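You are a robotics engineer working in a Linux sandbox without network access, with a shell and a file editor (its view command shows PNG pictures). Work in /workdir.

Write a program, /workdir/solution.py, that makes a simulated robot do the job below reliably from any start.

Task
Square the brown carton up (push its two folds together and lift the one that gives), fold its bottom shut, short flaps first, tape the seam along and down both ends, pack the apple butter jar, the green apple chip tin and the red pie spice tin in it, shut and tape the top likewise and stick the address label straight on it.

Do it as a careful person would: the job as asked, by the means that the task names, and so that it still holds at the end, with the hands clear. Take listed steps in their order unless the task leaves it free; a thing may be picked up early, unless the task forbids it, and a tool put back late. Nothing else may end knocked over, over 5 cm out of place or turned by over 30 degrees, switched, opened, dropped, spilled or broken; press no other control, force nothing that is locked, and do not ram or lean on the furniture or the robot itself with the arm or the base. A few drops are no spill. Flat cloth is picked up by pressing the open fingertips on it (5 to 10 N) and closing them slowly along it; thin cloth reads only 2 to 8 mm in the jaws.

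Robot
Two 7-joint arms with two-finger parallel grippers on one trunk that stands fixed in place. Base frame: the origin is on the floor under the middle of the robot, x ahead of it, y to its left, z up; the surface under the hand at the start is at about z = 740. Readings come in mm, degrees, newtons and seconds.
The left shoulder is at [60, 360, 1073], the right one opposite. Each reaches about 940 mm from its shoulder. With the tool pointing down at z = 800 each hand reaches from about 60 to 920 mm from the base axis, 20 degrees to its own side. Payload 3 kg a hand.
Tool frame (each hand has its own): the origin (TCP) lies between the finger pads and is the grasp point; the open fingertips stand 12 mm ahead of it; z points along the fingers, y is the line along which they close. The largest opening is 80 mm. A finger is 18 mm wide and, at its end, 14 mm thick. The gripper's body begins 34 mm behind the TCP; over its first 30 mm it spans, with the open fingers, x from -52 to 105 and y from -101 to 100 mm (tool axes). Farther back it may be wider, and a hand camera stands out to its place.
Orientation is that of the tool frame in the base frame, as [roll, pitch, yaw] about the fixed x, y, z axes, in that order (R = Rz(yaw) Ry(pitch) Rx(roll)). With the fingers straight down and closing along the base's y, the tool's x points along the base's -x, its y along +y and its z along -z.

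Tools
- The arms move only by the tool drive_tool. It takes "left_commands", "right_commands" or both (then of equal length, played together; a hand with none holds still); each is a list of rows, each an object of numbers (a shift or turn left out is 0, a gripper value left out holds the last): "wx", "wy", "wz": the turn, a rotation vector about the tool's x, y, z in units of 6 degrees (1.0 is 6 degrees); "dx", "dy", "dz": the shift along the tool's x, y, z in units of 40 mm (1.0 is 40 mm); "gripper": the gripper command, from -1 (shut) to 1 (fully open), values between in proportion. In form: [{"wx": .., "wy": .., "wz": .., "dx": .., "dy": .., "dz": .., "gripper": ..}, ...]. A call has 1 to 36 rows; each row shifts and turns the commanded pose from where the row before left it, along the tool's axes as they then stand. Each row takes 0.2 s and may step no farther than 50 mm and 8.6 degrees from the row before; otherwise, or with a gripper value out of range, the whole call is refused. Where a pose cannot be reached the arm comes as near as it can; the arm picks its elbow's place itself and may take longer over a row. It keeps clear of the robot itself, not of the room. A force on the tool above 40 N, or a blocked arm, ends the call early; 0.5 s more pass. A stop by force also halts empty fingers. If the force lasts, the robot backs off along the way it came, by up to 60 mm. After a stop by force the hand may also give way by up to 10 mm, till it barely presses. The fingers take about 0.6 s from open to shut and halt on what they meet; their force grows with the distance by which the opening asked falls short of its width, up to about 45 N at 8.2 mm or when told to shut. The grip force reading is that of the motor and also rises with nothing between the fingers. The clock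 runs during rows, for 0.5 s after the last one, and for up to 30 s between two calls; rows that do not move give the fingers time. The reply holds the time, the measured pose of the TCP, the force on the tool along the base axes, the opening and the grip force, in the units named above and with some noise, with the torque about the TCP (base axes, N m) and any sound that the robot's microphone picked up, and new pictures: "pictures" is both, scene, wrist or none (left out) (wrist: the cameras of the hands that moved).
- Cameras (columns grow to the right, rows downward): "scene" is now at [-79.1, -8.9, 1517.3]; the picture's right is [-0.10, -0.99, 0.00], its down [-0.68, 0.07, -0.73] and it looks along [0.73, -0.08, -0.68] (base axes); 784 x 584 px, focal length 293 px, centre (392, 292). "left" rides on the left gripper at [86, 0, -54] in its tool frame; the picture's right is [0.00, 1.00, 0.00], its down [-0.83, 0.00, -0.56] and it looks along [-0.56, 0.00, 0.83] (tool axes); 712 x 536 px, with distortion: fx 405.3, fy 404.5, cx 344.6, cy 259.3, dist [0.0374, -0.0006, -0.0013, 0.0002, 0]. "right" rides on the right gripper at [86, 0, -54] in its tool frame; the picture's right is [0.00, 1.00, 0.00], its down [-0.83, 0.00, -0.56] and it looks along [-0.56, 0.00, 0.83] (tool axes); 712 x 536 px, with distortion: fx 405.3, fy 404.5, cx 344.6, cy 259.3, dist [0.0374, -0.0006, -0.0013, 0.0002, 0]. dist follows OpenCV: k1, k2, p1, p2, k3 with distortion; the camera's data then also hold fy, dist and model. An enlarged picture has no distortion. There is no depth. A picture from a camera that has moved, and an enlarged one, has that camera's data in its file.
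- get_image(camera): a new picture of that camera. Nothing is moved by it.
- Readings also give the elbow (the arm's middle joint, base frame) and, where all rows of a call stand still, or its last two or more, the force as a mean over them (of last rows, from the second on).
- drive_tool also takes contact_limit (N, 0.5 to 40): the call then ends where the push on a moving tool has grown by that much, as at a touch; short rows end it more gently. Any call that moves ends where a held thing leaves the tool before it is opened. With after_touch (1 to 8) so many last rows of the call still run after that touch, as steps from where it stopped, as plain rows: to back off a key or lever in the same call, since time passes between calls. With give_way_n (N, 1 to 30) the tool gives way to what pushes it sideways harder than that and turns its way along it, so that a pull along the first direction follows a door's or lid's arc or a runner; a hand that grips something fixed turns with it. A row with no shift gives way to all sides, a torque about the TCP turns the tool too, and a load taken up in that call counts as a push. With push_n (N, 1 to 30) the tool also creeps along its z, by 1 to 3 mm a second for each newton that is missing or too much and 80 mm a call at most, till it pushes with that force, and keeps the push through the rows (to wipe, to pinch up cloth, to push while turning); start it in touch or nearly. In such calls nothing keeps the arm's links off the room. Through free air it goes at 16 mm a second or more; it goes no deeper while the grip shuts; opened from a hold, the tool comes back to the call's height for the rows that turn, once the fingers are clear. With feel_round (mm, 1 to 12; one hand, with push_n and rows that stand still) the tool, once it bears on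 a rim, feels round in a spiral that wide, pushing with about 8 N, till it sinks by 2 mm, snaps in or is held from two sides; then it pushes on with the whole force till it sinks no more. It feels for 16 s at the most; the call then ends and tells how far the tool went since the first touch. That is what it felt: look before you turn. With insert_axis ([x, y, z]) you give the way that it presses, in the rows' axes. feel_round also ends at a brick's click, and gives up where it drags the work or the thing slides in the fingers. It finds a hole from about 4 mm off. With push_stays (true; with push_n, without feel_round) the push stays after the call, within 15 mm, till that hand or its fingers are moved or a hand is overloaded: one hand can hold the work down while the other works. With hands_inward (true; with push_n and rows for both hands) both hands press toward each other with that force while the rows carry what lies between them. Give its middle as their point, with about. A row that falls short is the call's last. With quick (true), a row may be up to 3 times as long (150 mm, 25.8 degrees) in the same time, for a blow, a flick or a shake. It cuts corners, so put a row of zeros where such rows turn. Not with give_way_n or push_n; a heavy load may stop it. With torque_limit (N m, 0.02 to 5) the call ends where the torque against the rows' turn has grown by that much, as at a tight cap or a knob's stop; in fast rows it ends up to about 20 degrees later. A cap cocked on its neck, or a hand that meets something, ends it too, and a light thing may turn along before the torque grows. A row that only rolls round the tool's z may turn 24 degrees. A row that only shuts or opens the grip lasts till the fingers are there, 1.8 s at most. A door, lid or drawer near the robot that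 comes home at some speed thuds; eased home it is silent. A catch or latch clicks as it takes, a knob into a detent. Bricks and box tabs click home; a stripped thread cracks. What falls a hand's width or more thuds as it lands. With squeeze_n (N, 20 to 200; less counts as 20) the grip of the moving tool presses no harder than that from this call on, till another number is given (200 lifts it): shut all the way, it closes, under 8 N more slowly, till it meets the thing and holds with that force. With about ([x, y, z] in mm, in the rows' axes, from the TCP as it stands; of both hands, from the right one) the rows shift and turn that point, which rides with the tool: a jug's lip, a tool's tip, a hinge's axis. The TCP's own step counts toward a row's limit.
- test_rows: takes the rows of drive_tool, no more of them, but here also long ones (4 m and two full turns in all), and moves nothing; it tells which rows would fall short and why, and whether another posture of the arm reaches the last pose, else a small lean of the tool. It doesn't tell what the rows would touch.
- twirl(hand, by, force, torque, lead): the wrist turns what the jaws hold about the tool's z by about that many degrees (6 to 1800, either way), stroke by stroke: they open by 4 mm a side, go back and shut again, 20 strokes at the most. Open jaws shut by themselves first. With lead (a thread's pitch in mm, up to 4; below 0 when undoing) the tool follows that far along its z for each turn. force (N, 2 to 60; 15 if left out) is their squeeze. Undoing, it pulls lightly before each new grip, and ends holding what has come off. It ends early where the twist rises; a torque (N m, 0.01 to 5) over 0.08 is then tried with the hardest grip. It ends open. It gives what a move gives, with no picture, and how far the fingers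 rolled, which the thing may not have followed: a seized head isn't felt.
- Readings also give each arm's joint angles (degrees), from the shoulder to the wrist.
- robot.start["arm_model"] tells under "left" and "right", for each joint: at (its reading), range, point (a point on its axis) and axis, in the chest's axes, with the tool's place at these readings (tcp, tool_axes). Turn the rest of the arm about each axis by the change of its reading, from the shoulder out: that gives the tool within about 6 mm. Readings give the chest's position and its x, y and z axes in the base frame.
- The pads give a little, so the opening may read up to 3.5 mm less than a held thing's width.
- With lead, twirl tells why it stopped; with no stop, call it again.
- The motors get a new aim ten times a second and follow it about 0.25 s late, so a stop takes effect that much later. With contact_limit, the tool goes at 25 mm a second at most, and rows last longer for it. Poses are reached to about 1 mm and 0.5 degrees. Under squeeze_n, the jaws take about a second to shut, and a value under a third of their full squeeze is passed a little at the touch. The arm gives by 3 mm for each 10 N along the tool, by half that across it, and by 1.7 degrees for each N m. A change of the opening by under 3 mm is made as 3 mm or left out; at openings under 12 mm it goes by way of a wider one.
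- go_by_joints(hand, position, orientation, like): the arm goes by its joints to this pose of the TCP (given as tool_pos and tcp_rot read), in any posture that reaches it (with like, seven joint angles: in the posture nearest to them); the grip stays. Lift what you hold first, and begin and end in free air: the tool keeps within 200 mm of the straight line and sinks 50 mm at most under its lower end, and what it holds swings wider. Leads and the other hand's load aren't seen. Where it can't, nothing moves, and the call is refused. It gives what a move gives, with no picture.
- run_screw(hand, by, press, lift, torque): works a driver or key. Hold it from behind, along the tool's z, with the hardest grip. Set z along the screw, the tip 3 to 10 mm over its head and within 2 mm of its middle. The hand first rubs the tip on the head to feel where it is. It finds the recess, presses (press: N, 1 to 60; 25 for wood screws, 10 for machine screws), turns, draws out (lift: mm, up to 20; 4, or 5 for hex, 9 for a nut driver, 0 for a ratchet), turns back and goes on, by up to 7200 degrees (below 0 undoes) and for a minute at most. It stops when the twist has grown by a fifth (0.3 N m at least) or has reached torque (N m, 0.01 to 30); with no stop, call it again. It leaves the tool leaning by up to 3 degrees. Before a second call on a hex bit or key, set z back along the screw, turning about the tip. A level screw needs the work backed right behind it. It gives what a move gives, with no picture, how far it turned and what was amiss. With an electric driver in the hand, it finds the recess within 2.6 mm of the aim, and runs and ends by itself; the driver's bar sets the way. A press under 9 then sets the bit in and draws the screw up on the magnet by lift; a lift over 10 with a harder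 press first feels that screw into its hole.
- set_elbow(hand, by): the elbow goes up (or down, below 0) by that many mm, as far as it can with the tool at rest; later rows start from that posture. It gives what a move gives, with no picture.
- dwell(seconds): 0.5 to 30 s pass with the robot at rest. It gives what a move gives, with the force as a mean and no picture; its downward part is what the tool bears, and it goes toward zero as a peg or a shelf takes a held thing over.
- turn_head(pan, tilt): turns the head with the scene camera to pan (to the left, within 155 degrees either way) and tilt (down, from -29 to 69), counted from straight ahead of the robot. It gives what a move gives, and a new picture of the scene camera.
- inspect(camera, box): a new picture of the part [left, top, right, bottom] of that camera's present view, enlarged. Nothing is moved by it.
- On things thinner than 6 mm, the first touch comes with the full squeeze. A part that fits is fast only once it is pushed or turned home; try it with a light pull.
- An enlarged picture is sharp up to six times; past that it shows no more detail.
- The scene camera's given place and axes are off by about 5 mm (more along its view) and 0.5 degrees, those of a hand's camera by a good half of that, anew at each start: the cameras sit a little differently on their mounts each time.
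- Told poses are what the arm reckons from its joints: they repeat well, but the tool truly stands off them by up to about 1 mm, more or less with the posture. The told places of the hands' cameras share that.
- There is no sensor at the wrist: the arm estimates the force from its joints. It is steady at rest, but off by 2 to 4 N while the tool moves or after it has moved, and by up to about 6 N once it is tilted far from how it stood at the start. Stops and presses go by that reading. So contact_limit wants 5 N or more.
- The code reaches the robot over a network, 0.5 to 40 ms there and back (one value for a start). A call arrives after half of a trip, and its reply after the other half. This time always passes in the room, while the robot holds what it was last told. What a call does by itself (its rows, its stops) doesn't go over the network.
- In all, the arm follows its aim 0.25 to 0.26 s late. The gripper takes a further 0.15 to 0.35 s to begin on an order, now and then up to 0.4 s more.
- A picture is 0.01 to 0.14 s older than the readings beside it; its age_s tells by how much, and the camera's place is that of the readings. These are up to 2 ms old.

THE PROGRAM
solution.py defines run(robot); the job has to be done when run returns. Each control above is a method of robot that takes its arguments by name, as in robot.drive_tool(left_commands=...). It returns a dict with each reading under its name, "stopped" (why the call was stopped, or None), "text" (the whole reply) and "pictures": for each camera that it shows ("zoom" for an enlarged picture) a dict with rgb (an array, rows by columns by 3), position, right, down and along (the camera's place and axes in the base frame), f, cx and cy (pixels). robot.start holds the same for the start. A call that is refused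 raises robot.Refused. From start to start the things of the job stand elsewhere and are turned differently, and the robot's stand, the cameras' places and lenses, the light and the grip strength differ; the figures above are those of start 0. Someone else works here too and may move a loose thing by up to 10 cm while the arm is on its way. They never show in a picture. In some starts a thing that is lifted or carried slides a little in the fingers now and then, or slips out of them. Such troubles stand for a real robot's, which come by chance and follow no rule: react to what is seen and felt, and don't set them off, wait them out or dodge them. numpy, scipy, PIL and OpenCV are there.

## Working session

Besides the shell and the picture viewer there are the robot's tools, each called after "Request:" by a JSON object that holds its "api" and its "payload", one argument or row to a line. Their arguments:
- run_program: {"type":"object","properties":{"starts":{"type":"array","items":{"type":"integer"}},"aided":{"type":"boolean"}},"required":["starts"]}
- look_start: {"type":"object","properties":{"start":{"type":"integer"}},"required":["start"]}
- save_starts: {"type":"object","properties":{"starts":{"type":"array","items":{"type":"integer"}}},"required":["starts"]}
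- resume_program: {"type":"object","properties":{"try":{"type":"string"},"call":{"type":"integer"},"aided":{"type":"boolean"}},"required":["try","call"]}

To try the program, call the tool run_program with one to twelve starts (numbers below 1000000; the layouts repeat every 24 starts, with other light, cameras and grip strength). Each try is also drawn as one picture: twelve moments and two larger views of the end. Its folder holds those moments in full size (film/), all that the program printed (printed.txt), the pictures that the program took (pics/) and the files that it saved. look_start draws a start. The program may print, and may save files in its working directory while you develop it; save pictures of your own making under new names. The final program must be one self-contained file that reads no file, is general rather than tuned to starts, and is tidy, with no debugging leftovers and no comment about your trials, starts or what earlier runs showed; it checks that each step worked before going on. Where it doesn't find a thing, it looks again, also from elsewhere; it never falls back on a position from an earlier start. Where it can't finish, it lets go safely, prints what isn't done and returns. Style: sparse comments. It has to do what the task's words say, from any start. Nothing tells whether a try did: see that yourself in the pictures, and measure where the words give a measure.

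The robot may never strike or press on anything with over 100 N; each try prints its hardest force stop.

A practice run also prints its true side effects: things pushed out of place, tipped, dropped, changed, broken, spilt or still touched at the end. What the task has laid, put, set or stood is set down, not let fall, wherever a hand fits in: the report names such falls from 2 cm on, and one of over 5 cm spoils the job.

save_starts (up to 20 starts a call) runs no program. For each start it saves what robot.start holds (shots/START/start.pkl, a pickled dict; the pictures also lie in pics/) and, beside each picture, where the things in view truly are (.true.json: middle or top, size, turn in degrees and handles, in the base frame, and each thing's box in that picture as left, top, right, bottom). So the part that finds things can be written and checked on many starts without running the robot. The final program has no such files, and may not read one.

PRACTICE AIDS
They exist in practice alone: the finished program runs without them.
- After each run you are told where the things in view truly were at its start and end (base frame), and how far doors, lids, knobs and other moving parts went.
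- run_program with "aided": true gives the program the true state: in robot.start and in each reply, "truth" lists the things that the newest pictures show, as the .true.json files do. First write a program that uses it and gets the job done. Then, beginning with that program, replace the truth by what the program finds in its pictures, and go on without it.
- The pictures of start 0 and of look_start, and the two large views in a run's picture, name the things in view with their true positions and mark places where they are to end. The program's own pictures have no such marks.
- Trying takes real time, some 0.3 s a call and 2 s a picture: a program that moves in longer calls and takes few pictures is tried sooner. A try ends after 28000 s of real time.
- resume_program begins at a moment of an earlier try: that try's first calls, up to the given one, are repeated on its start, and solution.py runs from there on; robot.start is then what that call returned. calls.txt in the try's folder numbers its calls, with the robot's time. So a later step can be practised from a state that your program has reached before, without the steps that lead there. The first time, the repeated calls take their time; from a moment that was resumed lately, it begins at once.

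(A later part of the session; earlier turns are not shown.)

```bash
cd /workdir; grep -n -B8 -A6 "held thing left" runs/070_start9/log.txt | cut -c1-260; cat src/d_arms.py src/k_label.py
```

```text
460-      box standing [519.9  77.4  10.1] [88.6 39.9 85.  38.4 90.3]
461-      locate_standing [85. 40. 85. 38.]
462-358 [759.0] inspe search:776>zoom_across:738 back T=39.5 left T=85.5 right T=85.6 [533.0, 7.0, 792.0] -170.0 90
463-359 [761.4] drive take_gun:1389>locate_gun:1345 |r p473.0,-555.4,884.1 F0.8,-0.7,-1.0 o50.2 g0 q1,3,-24,152,28,14,-53 
464-360 [761.4] get_i take_gun:1389>locate_gun:1346 back T=39.5 left T=85.5 right T=85.6 [533.0, 7.0, 792.0] -170.0 90
465-361 [762.6] drive take_gun:1396>grip_gun:1358 |r p501.0,-555.9,816.8 F0.8,-1.3,-0.5 o46.1 g0 q-6,19,-12,143,53,10,-72 
466-362 [765.4] drive take_gun:1396>grip_gun:1359 |r p500.9,-556.1,764.6 F0.3,-0.4,-1.4 o46.1 g0 q-15,28,-1,138,67,5,-86 
467-363 [766.7] drive take_gun:1396>grip_gun:1361 |r p500.7,-556.0,764.6 F-0.6,-0.7,-1.0 o22.0 g24 q-15,28,-1,138,67,5,-86 
468:364 [768.3] drive tape_seam:1578>take_gun:1397 |r p500.6,-555.5,857.5 F-0.2,0.6,-1.3 T-0.13,0.14,0.06 o0.0 g18 q-0,11,-19,146,39,13,-59 STOP stopped in row 7 (right hand): the held thing left the tool; the commanded pose is now the measured one 
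469:!! Trying again: stopped in row 7 (right hand): the held thing left the tool; the commanded pose is now the measured one
470-365 [770.0] drive tape_seam:1578>let_go:703 |r p485.9,-555.7,915.2 F0.2,0.2,-1.0 T0.05,0.11,0.00 o0.0 g18 q2,-1,-27,151,16,19,-42 
471-366 [771.9] drive let_go:706>home:687 |r p449.2,-450.5,1049.9 F0.5,-0.1,0.3 o0.0 g19 q-2,-25,-11,147,-5,58,-9 
472-367 [771.9] inspe search:776>zoom_across:738 back T=39.5 left T=85.5 right T=85.6 [533.0, 7.0, 792.0] -170.0 90
473-368 [774.2] drive take_gun:1389>locate_gun:1345 |r p468.6,-589.6,882.8 F-0.5,-0.4,-1.1 o50.5 g0 q2,5,-30,148,34,20,-72 
474-369 [774.2] get_i take_gun:1389>locate_gun:1346 back T=39.5 left T=85.5 right T=85.6 [533.0, 7.0, 792.0] -170.0 90
475-370 [775.5] drive take_gun:1396>grip_gun:1358 |r p495.7,-584.2,815.3 F0.9,0.0,-0.7 o46.4 g0 q-3,20,-19,140,56,17,-87 


# ---------------------------------------------------------------- the arms

SHOULDER = V(60, -360, 1073)  # the right one; the left arm and its joint angles are its mirror image
LOWEST = V(-164, -99, -164, 6, -164, -33, -209)
HIGHEST = V(164, 99, 164, 174, 164, 179, 119)
HOME = {'left': pose((450, 450, 1050), down(180)), 'right': pose((450, -450, 1050), down(180))}
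HOME_JOINTS = V(-13, -25, 0, 147, 0, 58, -13)
GIVE = 0.45  # mm that the arm yields for each newton
TIP = 12  # from the TCP to the fingertips


def postures(hand, T):
    """The elbow-up joint angles that reach T, and how far each set stays from its limits."""
    def dot(a, b):
        return (a * b).sum(-1, keepdims=True)

    def angle(a, b, axis):
        return np.arctan2(dot(np.cross(a, b), axis), dot(a, b))

    if hand == 'left':
        T = np.diag([1, -1, 1, 1]) @ T @ np.diag([1, -1, 1, 1])
    q7 = np.radians(np.arange(LOWEST[6], HIGHEST[6], 3))[:, None]
    x, y, z = T[:3, :3].T
    offset = np.sin(q7) * y - np.cos(q7) * x
    wrist = T[:3, 3] - 210.4 * z - 88 * offset
    back = SHOULDER - wrist
    span, upper, fore = np.sqrt(dot(back, back)), math.hypot(316, 82.5), math.hypot(384, 82.5)
    found = []
    with np.errstate(invalid='ignore'):
        q4 = (2 * math.pi - math.atan2(316, 82.5) - math.atan2(384, 82.5)
              - np.arccos((upper ** 2 + fore ** 2 - span ** 2) / (2 * upper * fore)))
        off_line = np.arccos((fore ** 2 + span ** 2 - upper ** 2) / (2 * fore * span)) + math.atan2(82.5, 384)
        spread = np.arccos(-np.cos(off_line) * span / np.hypot(dot(back, z), dot(back, offset)))
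        for side in (1, -1):
            q6 = (np.arctan2(dot(back, offset), dot(back, z)) + side * spread + math.pi / 2) % math.tau - math.pi / 2
            forearm = np.cos(q6) * z + np.sin(q6) * offset
            inward = unit(back - dot(back, forearm) * forearm)
            upper_arm, elbow_axis = np.cos(q4) * forearm - np.sin(q4) * inward, np.cross(forearm, inward)
            lean = np.where(upper_arm[:, :1] < 0, -1, 1)
            q1 = np.arctan2(lean * upper_arm[:, 1:2], lean * upper_arm[:, :1])
            q3 = angle(np.hstack([-np.sin(q1), np.cos(q1), 0 * q1]), elbow_axis, upper_arm)
            q5 = angle(elbow_axis, np.cross(offset, z), forearm)
            found.append(np.degrees(np.hstack([q1, lean * np.arccos(upper_arm[:, 2:]), q3, q4, q5, q6, q7])))
    q = np.vstack(found)
    q = q[np.isfinite(q).all(1)]
    q = q[(abs(q[:, 1]) < 92) & (abs(q[:, 2]) < 110)]
    return q, np.minimum(np.minimum(q - LOWEST, HIGHEST - q).min(1), q[:, 3] - 30)


def leeway(hand, *poses):
    """Degrees to the nearest joint limit at the worst of the poses, in postures like the usual one."""
    def best(q, margin):
        return margin[(abs(q[:, 2]) < 45) & (abs(q[:, 4]) < 100)].max(initial=-1)
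    return min(best(*postures(hand, T)) for T in poses)


def wrist_over(hand, T):
    """The leeway and the joint angles of the best posture with the wrist turned over and the elbow out."""
    return max(((margin, q.tolist()) for q, margin in zip(*postures(hand, T)) if q[4] < -60 and min(q[1], q[2]) > 0),
               default=(-90, HOME_JOINTS))


class Arms:
    def __init__(self, robot):
        self.robot, self.last, self.snaps = robot, robot.start, 0
        self.aimed = {hand: self.pose(hand) for hand in HANDS}

    def pose(self, hand):
        turn = Rotation.from_euler('xyz', self.last[hand + '_tcp_rot'], degrees=True)
        return pose(self.last[hand + '_tool_pos'], turn.as_matrix())

    def force(self, hand):
        return V(*self.last[hand + '_force'])

    def opening(self, hand):
        return self.last[hand + '_opening']

    def squeeze(self, hand):
        return self.last[hand + '_grasp_force']

    def joints(self, hand):
        return V(*self.last[hand + '_joint angles'])

    def call(self, name, **arguments):
        try:
            self.last = getattr(self.robot, name)(**arguments)
        except self.robot.Refused as refusal:
            raise Trouble(f'the robot refused a move ({refusal})') from None
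        self.snaps += self.last['text'].count('snap')
        return self.last

    def sync(self, *hands):
        for hand in hands or HANDS:
            self.aimed[hand] = self.pose(hand)

    def rows(self, ways, step, turn):
        """Rows of equal number that take each hand through its poses."""
        rows, now = {hand: [] for hand in ways}, dict(self.aimed)
        for leg in range(max(map(len, ways.values()))):
            goal = {hand: way[leg] if leg < len(way) else now[hand] for hand, way in ways.items()}
            gaps = [gap(now[hand], goal[hand]) for hand in ways]
            n = max(1, math.ceil(max(max(mm / step, degrees / turn) for mm, degrees in gaps) - 1e-6))
            for hand in ways:
                path = [between(now[hand], goal[hand], k / n) for k in range(n + 1)]
                for A, B in zip(path, path[1:]):
                    D = inverse(A) @ B
                    values = [*D[:3, 3] / 40, *Rotation.from_matrix(D[:3, :3]).as_rotvec(degrees=True) / 6]
                    rows[hand].append(dict(zip(('dx', 'dy', 'dz', 'wx', 'wy', 'wz'), map(float, values))))
            now.update(goal)
        return rows, now

    def move(self, left=None, right=None, step=40, turn=8, jaws=None, wait=0, **options):
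        """Takes one or both hands through poses, at most step mm and turn degrees in a row.

        Returns whether a contact_limit ended the move; any other stop is trouble.
        """
        jaws = jaws or {}
        ways = {hand: [] for hand in jaws}
        for hand, way in zip(HANDS, (left, right)):
            if way is not None:
                ways[hand] = [way] if isinstance(way, np.ndarray) else list(way)
        rows, goal = self.rows(ways, step, turn)
        for hand in ways:
            rows[hand] += [{'dx': 0.0} for _ in range(max(wait, 0 if rows[hand] else 1))]
            if hand in jaws:
                rows[hand][0]['gripper'] = float(np.clip(jaws[hand] / 40 - 1, -1, 1))
        for first in range(0, len(rows[hand]), 36):
            reply = self.call('drive_tool', **{h + '_commands': rows[h][first:first + 36] for h in ways}, **options)
            short = 'out of reach' in reply['text']
            if reply['stopped'] or short:
                self.sync(*ways)
                if short or 'contact_limit' not in options:
                    raise Trouble(reply['stopped'] or 'a pose was out of reach')
                return True
        for hand in ways:
            along = goal[hand][:3, 2]
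            crept = (self.pose(hand) - goal[hand])[:3, 3] @ along + GIVE * options.get('push_n', 0)
            self.aimed[hand] = shifted(goal[hand], crept * along) if 'push_n' in options else goal[hand]
        return False

    def go(self, hand, way, jaws=None, **options):
        return self.move(**{hand: way}, jaws=None if jaws is None else {hand: jaws}, **options)

    def grip(self, hand, opening, wait=2):
        self.move(jaws={hand: opening}, wait=wait)
        return self.opening(hand)

    def swing(self, hand, T, like):
        """Goes through free air to T, into the posture nearest to those joint angles."""
        orientation = Rotation.from_matrix(T[:3, :3]).as_euler('xyz', degrees=True)
        reply = self.call('go_by_joints', hand=hand, position=T[:3, 3].tolist(), orientation=orientation.tolist(),
                          like=[float(q) for q in like])
        self.sync(hand)
        if reply['stopped']:
            raise Trouble(reply['stopped'])

    def home(self, *hands):
        """Rises clear of the work and goes to the side, where the head camera sees past the arm."""
        hands = [hand for hand in hands or HANDS if max(gap(self.pose(hand), HOME[hand])) > 4]
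        ways = {}
        for hand in hands:
            T = self.aimed[hand]
            if apart(T[:3, 3], HOME[hand][:3, 3]) > 20 and T[2, 3] < 1010:
                ways[hand] = [pose(level(T[:3, 3], 1020), T[:3, :3])]
        plain = [hand for hand in hands if abs(self.joints(hand)[4]) < 75]
        for hand in plain:
            ways[hand] = ways.get(hand, []) + [HOME[hand]]
        if ways:
            self.move(**ways, wait=1)
        for hand in hands:
            if hand not in plain or abs(self.joints(hand) - HOME_JOINTS).max() > 30:
                self.swing(hand, HOME[hand], HOME_JOINTS)
            self.sync(hand)

    def let_go(self):
        """Sets down whatever a hand holds, opens both and takes them clear, as far as they will go."""
        self.sync()
        for hand in HANDS:
            with contextlib.suppress(Trouble):
                T = self.aimed[hand]
                if self.squeeze(hand) > 12 and self.opening(hand) > 1.2:
                    self.go(hand, pose(level(T[:3, 3], TABLE + 35), T[:3, :3]), step=5, contact_limit=6)
                    self.grip(hand, self.opening(hand) + 20)
                if apart(T[:3, 3], HOME[hand][:3, 3]) > 20:
                    self.go(hand, shifted(self.aimed[hand], -60 * T[:3, 2]), step=10)
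        for hand in HANDS:
            with contextlib.suppress(Trouble):
                self.home(hand)


# ---------------------------------------------------------------- the label

LABEL_ACROSS = -28  # as on the leaflet, it lies toward the front wall


def pinch_at(hand, tip, azimuth, pitch):
    """One finger over the other, their tips at that point and the camera on the arm's own side."""
    R = aim(cos(pitch) * heading(azimuth) - sin(pitch) * Z, heading(azimuth + (90 if hand == 'left' else -90)))
    return pose(tip - TIP * R[:, 2], R)


def locate_label(job):
    place = job.eyes.search('address label', find_label, 'right')
    hand = max(HANDS, key=lambda h: leeway(h, camera_over(place, 270, 110, place[2] + 180)))
    view = job.eyes.look_over(hand, place, 270, 110, place[2] + 180)
    job.arms.home()
    place = best_fit(label_sheet, [place], view, 'white', 0.6, reaches=(8, 4, 2))
    if place is None:
        raise Trouble('the address label is not where it was')
    job.label = place


def take_label(job):
    """Pinches the end that stands out from the feeder and peels the label back off its liner."""
    locate_label(job)
    arms, place = job.arms, job.label

    def at(hand, along, dz):
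        return pinch_at(hand, level(place, LABEL_Z + dz) + (along - 41) * heading(place[2]), place[2], 42)

    def white_on_feeder():
        view = job.eyes.look(hand)
        return share_of(view, 'white', carry(standing(place, LABEL_Z), block(range(-20, 41, 5), range(-25, 26, 5), (0,))))

    hand = max(HANDS, key=lambda h: min(wrist_over(h, at(h, *leg))[0] for leg in ((-14, 0), (46, 112))))
    arms.swing(hand, at(hand, 10, 150), wrist_over(hand, at(hand, -14, 0))[1])
    arms.go(hand, [at(hand, 10, 150), at(hand, -14, 45)], jaws=40, step=25)
    arms.go(hand, [at(hand, -14, 3), at(hand, 0, 0)], step=8, wait=1)
    before = white_on_feeder()
    if before < 0.25:
        raise Trouble('the address label is not under the fingers')
    arms.go(hand, at(hand, 0, 10), jaws=0, step=2, wait=3)
    arms.go(hand, [at(hand, n - n * cos(45), n * sin(45)) for n in (18, 48, 88, 128, 158)], step=8, wait=2)
    if white_on_feeder() > before / 2:
        arms.grip(hand, 40)
        raise Trouble('the address label has stayed on the feeder')
    return hand


def stick_label(job):
    """Lets the hanging end land first and lays the rest down from there."""
    locate_standing(job, SHUT, close=True)
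    hand = job.attempt(take_label)
    arms, azimuth = job.arms, job.box[2]
    far_end = job.on_box(54, LABEL_ACROSS, job.rim() + 2)

    def at(along, dz):
        return pinch_at(hand, far_end + along * heading(azimuth) + dz * Z, azimuth, 40)

    arms.go(hand, [shifted(arms.aimed[hand], 50 * Z), at(-57, 130), at(-57, 88)], step=25, wait=3)
    arms.go(hand, [at(-57, 76), at(-68, 66), at(-80, 47), at(-89, 28), at(-93, 19)], step=4, wait=1)
    arms.grip(hand, 20, wait=3)
    arms.go(hand, [at(-105, 21), at(-125, 24)], step=3, wait=1)
    arms.go(hand, at(-130, 70), step=10)


def label_on_top(job):
    """The label's place on the carton: along, across and the angle to the seam."""
    view = locate_standing(job, SHUT, close=True)[1]
    top = standing(job.box, job.rim() + 2)
    plan = Plan((job.box[0] - 110, job.box[0] + 110), (job.box[1] - 80, job.box[1] + 80), top[2, 3])
    sheets = plan.blobs((plan.tone(view, 'card') < 0.3) & (plan.tone(view, 'white') > 0.55), 4000, 10, 14)
    starts = [V(0, LABEL_ACROSS, 0)] + [V(*carry(inverse(top), level(m))[:2], wrap(a - job.box[2], 180))
                                        for m, a, _, _ in map(rectangle, sheets[:1])]
    place = best_fit(lambda p: placed(top @ pose(-LABEL_Z * Z), label_sheet(p)), starts, view, 'white', 0.6)
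    if place is None:
        raise Trouble('the address label is not seen on the carton')
    return place


def press_label(job):
    arms = job.arms
    along, across, _ = label_on_top(job)
    for offset in (42, 14, -14, -42):
        T = pose(job.on_box(along + offset, across, job.rim() + 2 + TIP), down(job.box[2] + 180))
        arms.go('left', shifted(T, 14 * Z), jaws=30, step=25)
        arms.go('left', shifted(T, -4 * Z), step=5, wait=2)
        arms.go('left', shifted(T, 14 * Z), step=8)
    skew = label_on_top(job)[2]
    if abs(skew) > 5:
        print(f'The label lies {abs(skew):.0f} degrees askew.')
```

```bash
cd /workdir; ls runs/070_start0/pics | tail -30; ls runs/070_start0; sed -n 519,560p runs/070_start0/log.txt | cut -c1-200; grep -h "o22.* g" runs/070_start0/log.txt | sed -n '1,3p;28,34p' | cut -c1-220
```

```text
465_zoom.json
465_zoom.png
466_zoom.json
466_zoom.png
468_right.json
468_right.png
470_right.json
470_right.png
472_right.json
472_right.png
475_zoom.json
475_zoom.png
476_zoom.json
476_zoom.png
478_right.json
478_right.png
480_right.json
480_right.png
482_right.json
482_right.png
485_zoom.json
485_zoom.png
486_zoom.json
486_zoom.png
488_right.json
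488_right.png
490_right.json
490_right.png
492_right.json
492_right.png
calls.txt
film
film.png
log.txt
pics
printed.txt
solution.py
state_erect.json
state_fold1.json
state_fold2.json
state_green.json
state_jar.json
state_look.json
state_red.json
state_room.json
state_spread.json
state_square.json
state_stand.json
state_tape1.json
state_tape2.json
state_tip.json
state_upright.json
408 [898.0] drive locate_box:843>home:687 |l p448.4,449.9,1049.8 F-0.1,-0.4,-0.4 o79.4 g0 q-134,43,126,145,-36,68,16 
409 [902.7] go_by home:690>swing:669 |l p450.1,450.2,1050.3 F-0.2,0.8,-0.4 o79.4 g0 q-13,-24,0,147,-0,57,-13 
      box standing [609.3  12.7   2. ] [90.7 84.5 90.  85.2 90.3]
      locate_standing [85. 88. 85. 88.]
      taped True
      taped True
410 [905.9] drive tape_seam:1576>fully_taped:1569 |l p646.1,134.1,967.1 F-1.8,-0.1,-1.2 T0.09,0.04,0.06 o79.4 g0 q8,20,14,108,-6,53,-53 
411 [909.0] drive fully_taped:1570>look_over:741 |l p704.0,12.7,904.0 F-0.1,0.5,-0.1 T-0.05,0.18,0.09 o79.4 g0 q9,46,26,79,-22,60,-124 
412 [909.0] get_i fully_taped:1570>look_over:742 back B=90.0 back T=90.1 front B=90.0 front T=90.1 left B=89.7 left T=89.8 left wall=89.9 right T=89.8 right wall=89.9 [613.0, -59.0, 792.0] -178.0 90
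413 [911.9] drive tape_seam:1576>fully_taped:1571 |l p646.1,133.9,967.0 F0.1,0.3,-0.1 T0.03,0.30,-0.03 o79.4 g0 q7,20,15,108,-6,52,-53 
      taped True
== tape2 done, call 413, t=912 box [609.3  12.7   2. ]
414 [915.0] drive search:773>home:687 |l p449.8,449.8,1049.8 F-0.4,1.1,0.0 o79.4 g0 q-13,-24,-0,147,0,58,-13 
415 [915.0] inspe search:776>zoom_across:738  [613.0, -59.0, 792.0] -178.0 90
416 [915.0] inspe search:776>zoom_across:738  [613.0, -59.0, 792.0] -178.0 90
417 [917.2] drive search:780>look_over:741 |r p594.4,-499.7,1066.0 F-1.3,0.4,-0.9 o79.7 g0 q-4,1,-11,118,1,61,-15 
418 [917.2] get_i search:780>look_over:742  [613.0, -59.0, 792.0] -178.0 90
419 [919.8] drive search:780>look_over:741 |r p593.9,-249.8,1067.3 F-0.9,1.0,-0.1 o79.7 g0 q9,-0,2,119,0,61,11 
420 [919.8] get_i search:780>look_over:742 back T=90.1 front B=90.0 front T=90.1 left B=89.7 left T=89.8 left wall=89.9 right T=89.8 right wall=89.9 [613.0, -59.0, 792.0] -178.0 90
421 [922.4] drive search:780>look_over:741 |r p594.4,0.1,1067.8 F-1.3,0.1,0.1 o79.7 g0 q23,17,12,96,-4,67,36 
422 [922.4] get_i search:780>look_over:742 back B=90.0 back T=90.1 front B=90.0 front T=90.1 left B=89.7 left T=89.8 left wall=89.9 right T=89.8 right wall=89.9 [613.0, -59.0, 792.0] -178.0 90
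!! Trying again: the tape gun is not to be seen
423 [924.4] drive run_stages:1939>let_go:703 |r p594.1,-0.4,1127.7 F-1.8,1.2,0.0 o79.7 g0 q23,16,13,90,-3,75,36 
424 [927.5] drive let_go:706>home:687 |r p448.1,-449.9,1050.0 F-0.1,0.4,-0.4 o79.7 g0 q2,-26,-14,147,-7,58,-7 
425 [927.5] inspe search:776>zoom_across:738  [613.0, -59.0, 792.0] -178.0 90
426 [927.5] inspe search:776>zoom_across:738  [613.0, -59.0, 792.0] -178.0 90
427 [929.7] drive search:780>look_over:741 |r p594.7,-499.6,1065.6 F-1.5,0.6,0.4 o79.7 g0 q3,1,-17,118,1,61,-15 
428 [929.7] get_i search:780>look_over:742  [613.0, -59.0, 792.0] -178.0 90
429 [932.2] drive search:780>look_over:741 |r p593.9,-249.2,1065.1 F-2.1,0.8,-1.0 o79.7 g0 q15,-0,-3,120,0,60,11 
430 [932.2] get_i search:780>look_over:742 back T=90.1 front B=90.0 front T=90.1 left B=89.7 left T=89.8 left wall=89.9 right T=89.8 right wall=89.9 [613.0, -59.0, 792.0] -178.0 90
431 [934.8] drive search:780>look_over:741 |r p593.3,0.6,1065.9 F-1.1,1.2,-0.5 o79.7 g0 q28,17,7,97,-2,66,36 
432 [934.8] get_i search:780>look_over:742 back B=90.0 back T=90.1 front B=90.0 front T=90.1 left B=89.7 left T=89.8 left wall=89.9 right T=89.8 right wall=89.9 [613.0, -59.0, 792.0] -178.0 90
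!! Trying again: the tape gun is not to be seen
433 [936.7] drive run_stages:1939>let_go:703 |r p593.3,-0.1,1126.1 F-1.3,0.0,-0.8 o79.7 g0 q28,15,8,90,-2,74,35 
434 [939.9] drive let_go:706>home:687 |r p449.8,-449.8,1050.3 F-1.2,0.4,-1.4 o79.7 g0 q7,-26,-19,147,-10,58,-5 
435 [939.9] inspe search:776>zoom_across:738  [613.0, -59.0, 792.0] -178.0 90
436 [939.9] inspe search:776>zoom_across:738  [613.0, -59.0, 792.0] -178.0 90
437 [942.0] drive search:780>look_over:741 |r p594.7,-500.4,1064.8 F-2.1,0.4,-0.6 o79.7 g0 q8,1,-23,118,1,61,-15 
438 [942.0] get_i search:780>look_over:742  [613.0, -59.0, 792.0] -178.0 90
439 [944.6] drive search:780>look_over:741 |r p594.5,-250.6,1064.8 F-0.9,0.2,-0.2 o79.7 g0 q20,0,-8,119,0,61,11 
440 [944.6] get_i search:780>look_over:742 back T=90.1 front B=90.0 front T=90.1 left B=89.7 left T=89.8 left wall=89.9 right T=89.8 right wall=89.9 [613.0, -59.0, 792.0] -178.0 90
441 [947.1] drive search:780>look_over:741 |r p595.0,-0.1,1064.9 F-1.3,0.2,-0.1 o79.7 g0 q32,17,2,96,-1,67,34 
154 [344.7] drive take_gun:1396>grip_gun:1361 |r p695.9,-538.6,764.1 F-1.7,1.0,1.0 o22.1 g45 q-3,44,-11,108,31,17,-32 
155 [347.3] drive tape_seam:1578>take_gun:1397 |r p695.8,-538.6,884.0 F-1.6,0.8,-4.1 T-0.02,-0.01,-0.02 o22.1 g45 q4,30,-20,112,25,28,-26 
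159 [360.7] drive tape_seam:1581>run_tape:1503 |r p667.2,-183.6,1162.1 F-2.8,-1.2,-5.1 T-0.08,-0.14,-0.37 o22.1 g46 q14,14,-18,106,81,88,61 
371 [807.4] drive take_gun:1396>grip_gun:1361 |r p693.7,-544.3,762.7 F-3.9,2.1,5.5 o22.1 g45 q-11,44,-4,109,18,15,-23 
372 [810.1] drive tape_seam:1578>take_gun:1397 |r p694.0,-544.5,883.0 F-1.4,1.7,-5.1 T-0.10,0.10,-0.11 o22.1 g45 q-7,29,-9,112,13,27,-19 
376 [823.8] drive tape_seam:1581>run_tape:1503 |r p661.6,-180.4,1091.6 F-2.2,-1.3,-5.4 T-0.04,-0.32,-0.25 o22.1 g46 q0,18,-2,107,77,85,54 
377 [827.1] drive tape_seam:1581>run_tape:1505 |r p769.5,23.1,1069.6 F-2.9,-1.0,-4.7 T-0.17,-0.16,-0.15 o22.1 g45 q14,44,3,72,82,70,63 
378 [829.8] drive tape_seam:1581>run_tape:1506 |r p758.3,24.0,978.3 F-1.4,-0.6,-4.6 T-0.15,-0.22,-0.12 o22.1 g45 q14,49,5,75,84,68,54 
379 [831.7] drive run_tape:1507>bear:1490 |r p741.1,22.8,979.3 F3.1,0.1,-4.4 T0.03,-1.10,-0.17 o22.1 g46 q15,45,4,81,86,67,50 heard: rip
380 [832.9] drive run_tape:1507>bear:1490 |r p739.8,22.1,979.7 F4.5,0.5,-4.7 T0.07,-1.35,-0.16 o22.1 g46 q15,45,4,82,87,67,50 
```

View /workdir/runs/070_start0/film.png

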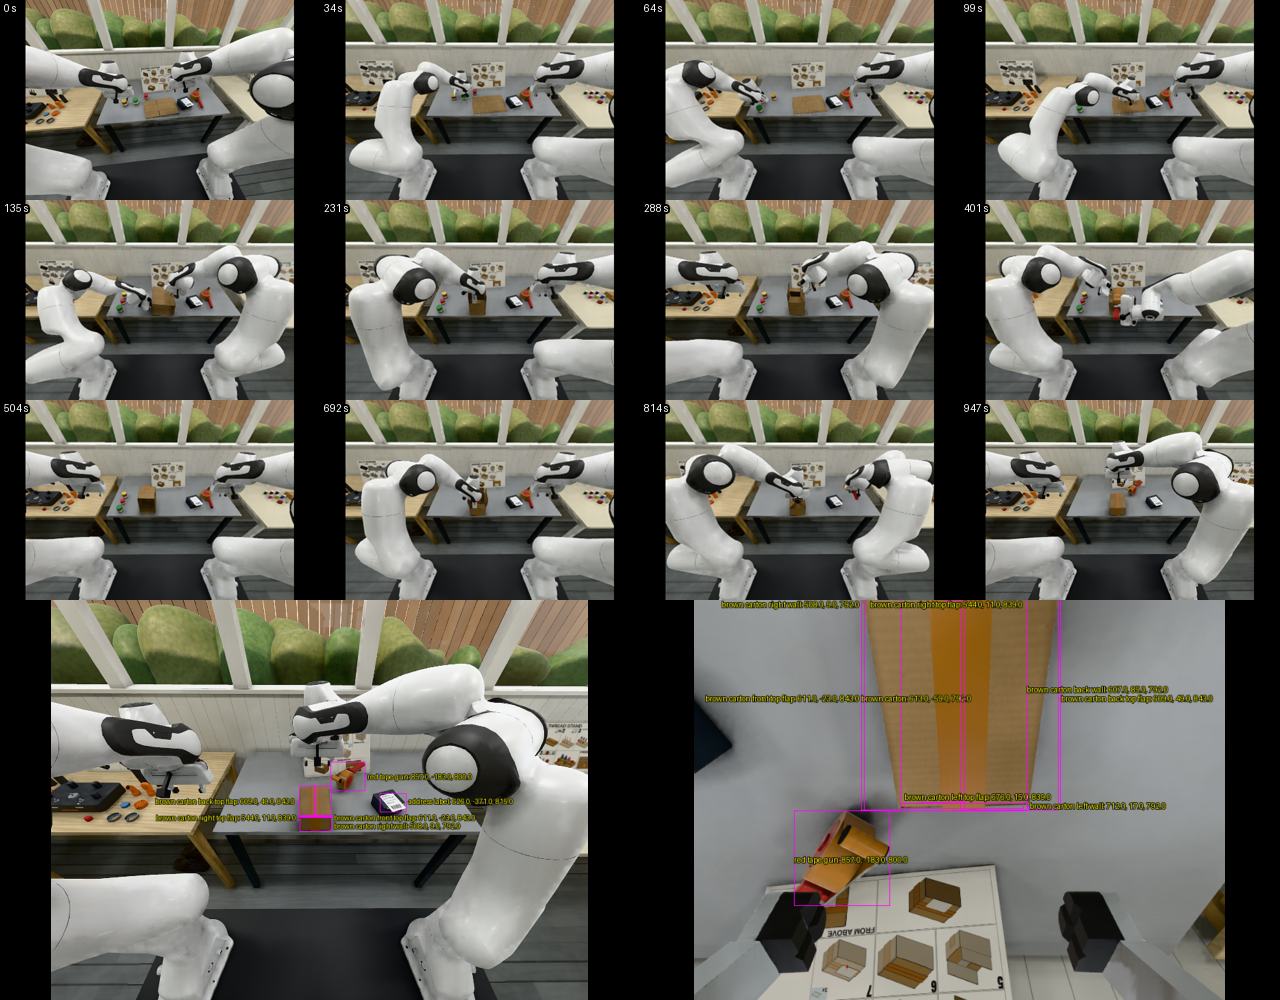

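```bash
cd /workdir; grep -H "held thing left" runs/06[1]_*/log.txt runs/070_*/log.txt runs/056_*/log.txt runs/05[5789]_*/log.txt | sed 's/; the commanded pose is now the measured one//; s/stopped in //; s/log.txt://' | cut -c1-250; grep -B3 "held thing left" runs/061_start1/log.txt | tail -4 | cut -c1-220
```

```text
runs/061_start1/189 [435.6] drive put_gun_down:1844>put_gun_down:1310 |r p689.0,-241.3,1124.8 F-2.2,-3.4,-1.8 o0.0 g19 q18,23,-29,93,69,95,45 STOP row 14 (right hand): the held thing left the tool heard: thud
runs/061_start1/!! Trying again: row 14 (right hand): the held thing left the tool
runs/061_start1/284 [622.0] drive pack_good:1617>lower_into_box:1630 |l p705.6,377.7,944.7 F-0.2,-0.2,0.2 o0.0 g19 q-5,26,4,101,-2,56,-0 STOP row 7 (left hand): the held thing left the tool heard: thud
runs/061_start1/!! Trying again: row 7 (left hand): the held thing left the tool
runs/061_start10/27 [34.1] drive make_room:940>put_one_aside:927 |l p676.4,285.5,884.3 F0.6,-0.5,0.0 o0.0 g5 q-6,27,14,111,-9,43,12 STOP row 5 (left hand): the held thing left the tool 
runs/061_start10/!! Trying again: row 5 (left hand): the held thing left the tool
runs/061_start12/35 [47.4] drive make_room:940>put_one_aside:927 |l p807.7,-3.0,873.7 F-1.2,-0.2,-1.4 o0.0 g35 q16,62,18,57,-23,49,21 STOP row 4 (left hand): the held thing left the tool 
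runs/061_start12/!! Trying again: row 4 (left hand): the held thing left the tool
runs/061_start12/73 [113.9] drive make_room:940>put_one_aside:927 |l p514.6,136.2,880.2 F-1.4,0.3,-0.7 o0.0 g34 q12,12,14,136,-5,33,30 STOP row 5 (left hand): the held thing left the tool 
runs/061_start12/!! Trying again: row 5 (left hand): the held thing left the tool
runs/061_start4/253 [568.1] drive pack_good:1617>lower_into_box:1630 |l p706.9,390.4,962.0 F-0.8,1.6,0.4 o0.0 g24 q-0,19,-5,113,26,38,-69 STOP row 7 (left hand): the held thing left the tool heard: thud
runs/061_start4/!! Trying again: row 7 (left hand): the held thing left the tool
runs/061_start6/291 [637.2] drive pack_good:1617>lower_into_box:1630 |l p705.4,450.1,893.7 F-0.5,-1.0,0.3 o9.7 g0 q-9,25,1,119,7,18,-14 STOP row 4 (left hand): the held thing left the tool 
runs/061_start6/!! Trying again: row 4 (left hand): the held thing left the tool
runs/061_start8/27 [36.8] drive make_room:940>put_one_aside:927 |l p872.0,161.4,883.9 F1.1,-0.1,1.0 o36.0 g0 q1,55,14,81,-19,4,3 STOP row 7 (left hand): the held thing left the tool heard: thud
runs/061_start8/!! Trying again: row 7 (left hand): the held thing left the tool
runs/070_start0/402 [885.9] drive put_gun_down:1948>put_gun_down:1412 |r p657.9,-208.7,1078.3 F-2.4,0.0,-0.1 o0.0 g35 q1,19,-5,104,66,87,47 STOP row 12 (right hand): the held thing left the tool heard: thud
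runs/070_start0/!! Trying again: row 12 (right hand): the held thing left the tool
runs/070_start9/364 [768.3] drive tape_seam:1578>take_gun:1397 |r p500.6,-555.5,857.5 F-0.2,0.6,-1.3 T-0.13,0.14,0.06 o0.0 g18 q-0,11,-19,146,39,13,-59 STOP row 7 (right hand): the held thing left the tool 
runs/070_start9/!! Trying again: row 7 (right hand): the held thing left the tool
runs/056_start1/41 [56.4] drive make_room:927>put_one_aside:914 |l p717.4,99.5,858.7 F0.4,0.3,-0.7 o26.5 g0 q18,42,4,88,-4,49,24 STOP row 4 (left hand): the held thing left the tool 
runs/056_start1/!! Trying again: row 4 (left hand): the held thing left the tool
runs/056_start7/255 [574.7] drive tape_seam:1421>put_gun_down:1278 |r p625.7,-38.7,1163.5 F-2.5,0.5,-0.6 o0.0 g15 q-11,13,29,103,61,70,69 STOP row 3 (right hand): the held thing left the tool 
runs/056_start7/!! FAILED tape1 at call 255: Trouble('row 3 (right hand): the held thing left the tool')
runs/056_start7/<run_path>.Trouble: row 3 (right hand): the held thing left the tool
runs/056_start8/42 [65.9] drive make_room:927>put_one_aside:914 |l p707.6,394.2,868.2 F0.0,-0.6,1.4 o0.0 g0 q17,34,-22,104,17,45,19 STOP row 13 (left hand): the held thing left the tool 
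runs/056_start8/!! Trying again: row 13 (left hand): the held thing left the tool
runs/056_start8/230 [511.1] drive tape_seam:1421>put_gun_down:1278 |r p871.3,-473.5,800.2 F0.8,-0.4,4.0 o0.0 g30 q-9,63,1,64,-1,35,-1 STOP row 12 (right hand): the held thing left the tool 
runs/056_start8/!! FAILED tape1 at call 230: Trouble('row 12 (right hand): the held thing left the tool')
runs/056_start8/<run_path>.Trouble: row 12 (right hand): the held thing left the tool
runs/056_start9/41 [52.0] drive make_room:927>put_one_aside:914 |l p364.2,160.4,868.8 F-2.6,-1.0,1.0 o2.3 g0 q22,-6,12,163,4,23,32 STOP row 5 (left hand): the held thing left the tool 
runs/056_start9/!! Trying again: row 5 (left hand): the held thing left the tool
runs/057_start7/199 [426.6] drive exp:1797 |r p746.3,-358.2,977.3 F0.0,0.1,1.3 T-0.18,0.06,-0.06 o0.0 g16 q13,23,-14,108,9,33,-4 STOP row 24 (right hand): the held thing left the tool heard: thud
runs/057_start7/!! FAILED Trouble('row 24 (right hand): the held thing left the tool')
runs/057_start7/<run_path>.Trouble: row 24 (right hand): the held thing left the tool
runs/059_start7/193 [430.3] drive put_gun_down:1831>put_gun_down:1305 |r p686.2,-380.8,933.8 F-0.5,0.5,0.4 o0.0 g16 q21,20,-23,120,15,29,-11 STOP row 33 (right hand): the held thing left the tool heard: thud
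runs/059_start7/!! Trying again: row 33 (right hand): the held thing left the tool
282 [618.3] drive pack_good:1615>take_good:884 |l p705.8,377.2,793.1 F-0.3,0.4,-0.3 o79.9 g0 q-5,41,4,102,-4,40,1 
283 [620.1] drive pack_good:1615>take_good:886 |l p705.9,377.1,793.2 F-0.4,0.5,-0.3 o43.2 g24 q-5,41,4,102,-4,41,1 
284 [622.0] drive pack_good:1617>lower_into_box:1630 |l p705.6,377.7,944.7 F-0.2,-0.2,0.2 o0.0 g19 q-5,26,4,101,-2,56,-0 STOP stopped in row 7 (left hand): the held thing left the tool; the commanded pose is now the meas
!! Trying again: stopped in row 7 (left hand): the held thing left the tool; the commanded pose is now the measured one
```

```bash
cd /workdir; ls runs/070_start0/pics | grep -n "44[0-9]\|45[0-9]" | head -30; ls runs/070_start0/film; sed -n '395,404p' runs/070_start0/calls.txt | cut -c1-200
```

```text
209:450_right.json
210:450_right.png
211:454_zoom.json
212:454_zoom.png
213:456_left.json
214:456_left.png
00_0s.png
01_34s.png
02_64s.png
03_99s.png
04_135s.png
05_231s.png
06_288s.png
07_401s.png
08_504s.png
09_692s.png
10_814s.png
11_947s.png
395 872.3 s drive_tool
396 873.5 s drive_tool
397 874.4 s drive_tool
398 876.4 s drive_tool
399 880.7 s drive_tool
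400 883.1 s drive_tool
401 883.1 s get_image
402 885.9 s drive_tool
403 887.6 s drive_tool
404 891.0 s drive_tool
```

```bash
cd /workdir; sed -n '1,200p' runs/070_start20/log.txt | grep -v ">home:\|>swing:" | sed -n '8,50p' | cut -c1-200; ls runs/070_start20/pics | grep left.png
```

```text
10 [16.5] get_i survey:758>look_over:742 left wall=2.0 [708.0, 52.0, 742.0] -86.0 0
11 [19.5] drive survey:758>look_over:741 |r p674.9,-116.8,1046.1 F-1.7,0.5,1.9 o79.9 g0 q5,22,20,93,-8,66,-48 
12 [19.5] get_i survey:758>look_over:742 left wall=2.0 [708.0, 52.0, 742.0] -86.0 0
14 [22.4] inspe search:776>zoom_across:738  [708.0, 52.0, 742.0] -86.0 0
15 [22.4] inspe search:776>zoom_across:738  [708.0, 52.0, 742.0] -86.0 0
16 [22.4] inspe search:776>zoom_across:738  [708.0, 52.0, 742.0] -86.0 0
      look_for [609.6 208.7]
17 [22.4] inspe search:776>zoom_across:738  [708.0, 52.0, 742.0] -86.0 0
      look_for [801.1 368.4]
18 [22.4] inspe search:776>zoom_across:738  [708.0, 52.0, 742.0] -86.0 0
      look_for [902.  62.]
== look done, call 18, t=22 box [713.3 -18.4 -85.9]
19 [22.4] inspe search:776>zoom_across:738  [708.0, 52.0, 742.0] -86.0 0
      look_for [609.4 208.6]
20 [22.4] inspe search:776>zoom_across:738  [708.0, 52.0, 742.0] -86.0 0
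      look_for [801.1 368.4]
21 [22.4] inspe search:776>zoom_across:738  [708.0, 52.0, 742.0] -86.0 0
      look_for [902.  62.]
      plan_aside [[801.1 368.4 794.  180.    0. ]
 [606.  441.7 794.  180.    0. ]]
22 [27.4] drive put_aside:993>approach:931 |l p800.4,366.9,859.7 F0.7,-0.1,-1.1 o79.9 g0 q-5,49,6,76,-6,55,2 
23 [28.7] drive put_aside:993>approach:932 |l p799.3,367.3,834.3 F0.8,0.0,0.9 o79.9 g0 q-5,51,6,76,-6,53,2 
24 [28.7] get_i put_aside:993>approach:933 left wall=2.0 [708.0, 52.0, 742.0] -86.0 0
25 [31.1] drive move_good:953>take_good:941 |l p801.5,369.0,792.1 F0.7,0.3,0.9 o79.9 g0 q-5,56,5,74,-6,51,2 
26 [33.2] drive move_good:953>take_good:943 |l p801.5,369.0,792.2 F1.0,0.4,0.6 o53.8 g32 q-5,56,5,74,-6,51,2 
27 [37.9] drive put_aside:993>move_good:954 |l p604.8,440.1,813.9 F1.2,-0.9,-1.2 o53.8 g32 q-14,26,5,126,-5,28,-5 
28 [39.6] drive put_aside:993>move_good:957 |l p604.1,440.1,792.5 F0.7,0.1,-0.4 o53.8 g32 q-13,29,4,126,-5,26,-5 
29 [40.9] drive put_aside:993>move_good:958 |l p604.1,440.1,792.5 F0.8,0.0,0.2 o79.7 g0 q-13,29,4,126,-5,26,-5 
30 [42.4] drive put_aside:993>move_good:959 |l p604.7,440.6,903.3 F0.9,0.2,-1.6 o79.7 g0 q-14,15,6,127,-2,39,-7 
32 [44.5] inspe search:776>zoom_across:738  [708.0, 52.0, 742.0] -86.0 0
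      look_for [609.5 208.7]
33 [44.5] inspe search:776>zoom_across:738  [708.0, 52.0, 742.0] -86.0 0
      look_for [604.2 437.3]
34 [44.5] inspe search:776>zoom_across:738  [708.0, 52.0, 742.0] -86.0 0
      look_for [902.1  62. ]
      plan_aside [[902.1  62.  779.  165.  -42. ]
 [606.  541.7 779.  150.  -42. ]]
35 [49.5] drive put_aside:993>approach:931 |l p902.3,61.5,846.3 F2.3,1.1,-0.5 o79.7 g0 q17,73,4,51,-18,15,18 
36 [50.8] drive put_aside:993>approach:932 |l p902.3,61.7,822.1 F1.0,1.3,1.3 o79.7 g0 q17,77,4,47,-18,15,17 
37 [50.8] get_i put_aside:993>approach:933 left wall=2.0 [708.0, 52.0, 742.0] -86.0 0
!! Trying again: the red pie spice tin is not where it was
38 [52.5] drive run_stages:1939>let_go:703 |l p863.5,72.0,865.8 F2.5,1.5,-0.1 o79.7 g0 q18,59,-0,73,-20,6,22 
40 [57.1] inspe search:776>zoom_across:738  [708.0, 52.0, 742.0] -86.0 0
000_left.png
005_left.png
008_left.png
028_left.png
044_left.png
054_left.png
064_left.png
074_left.png
084_left.png
094_left.png
```

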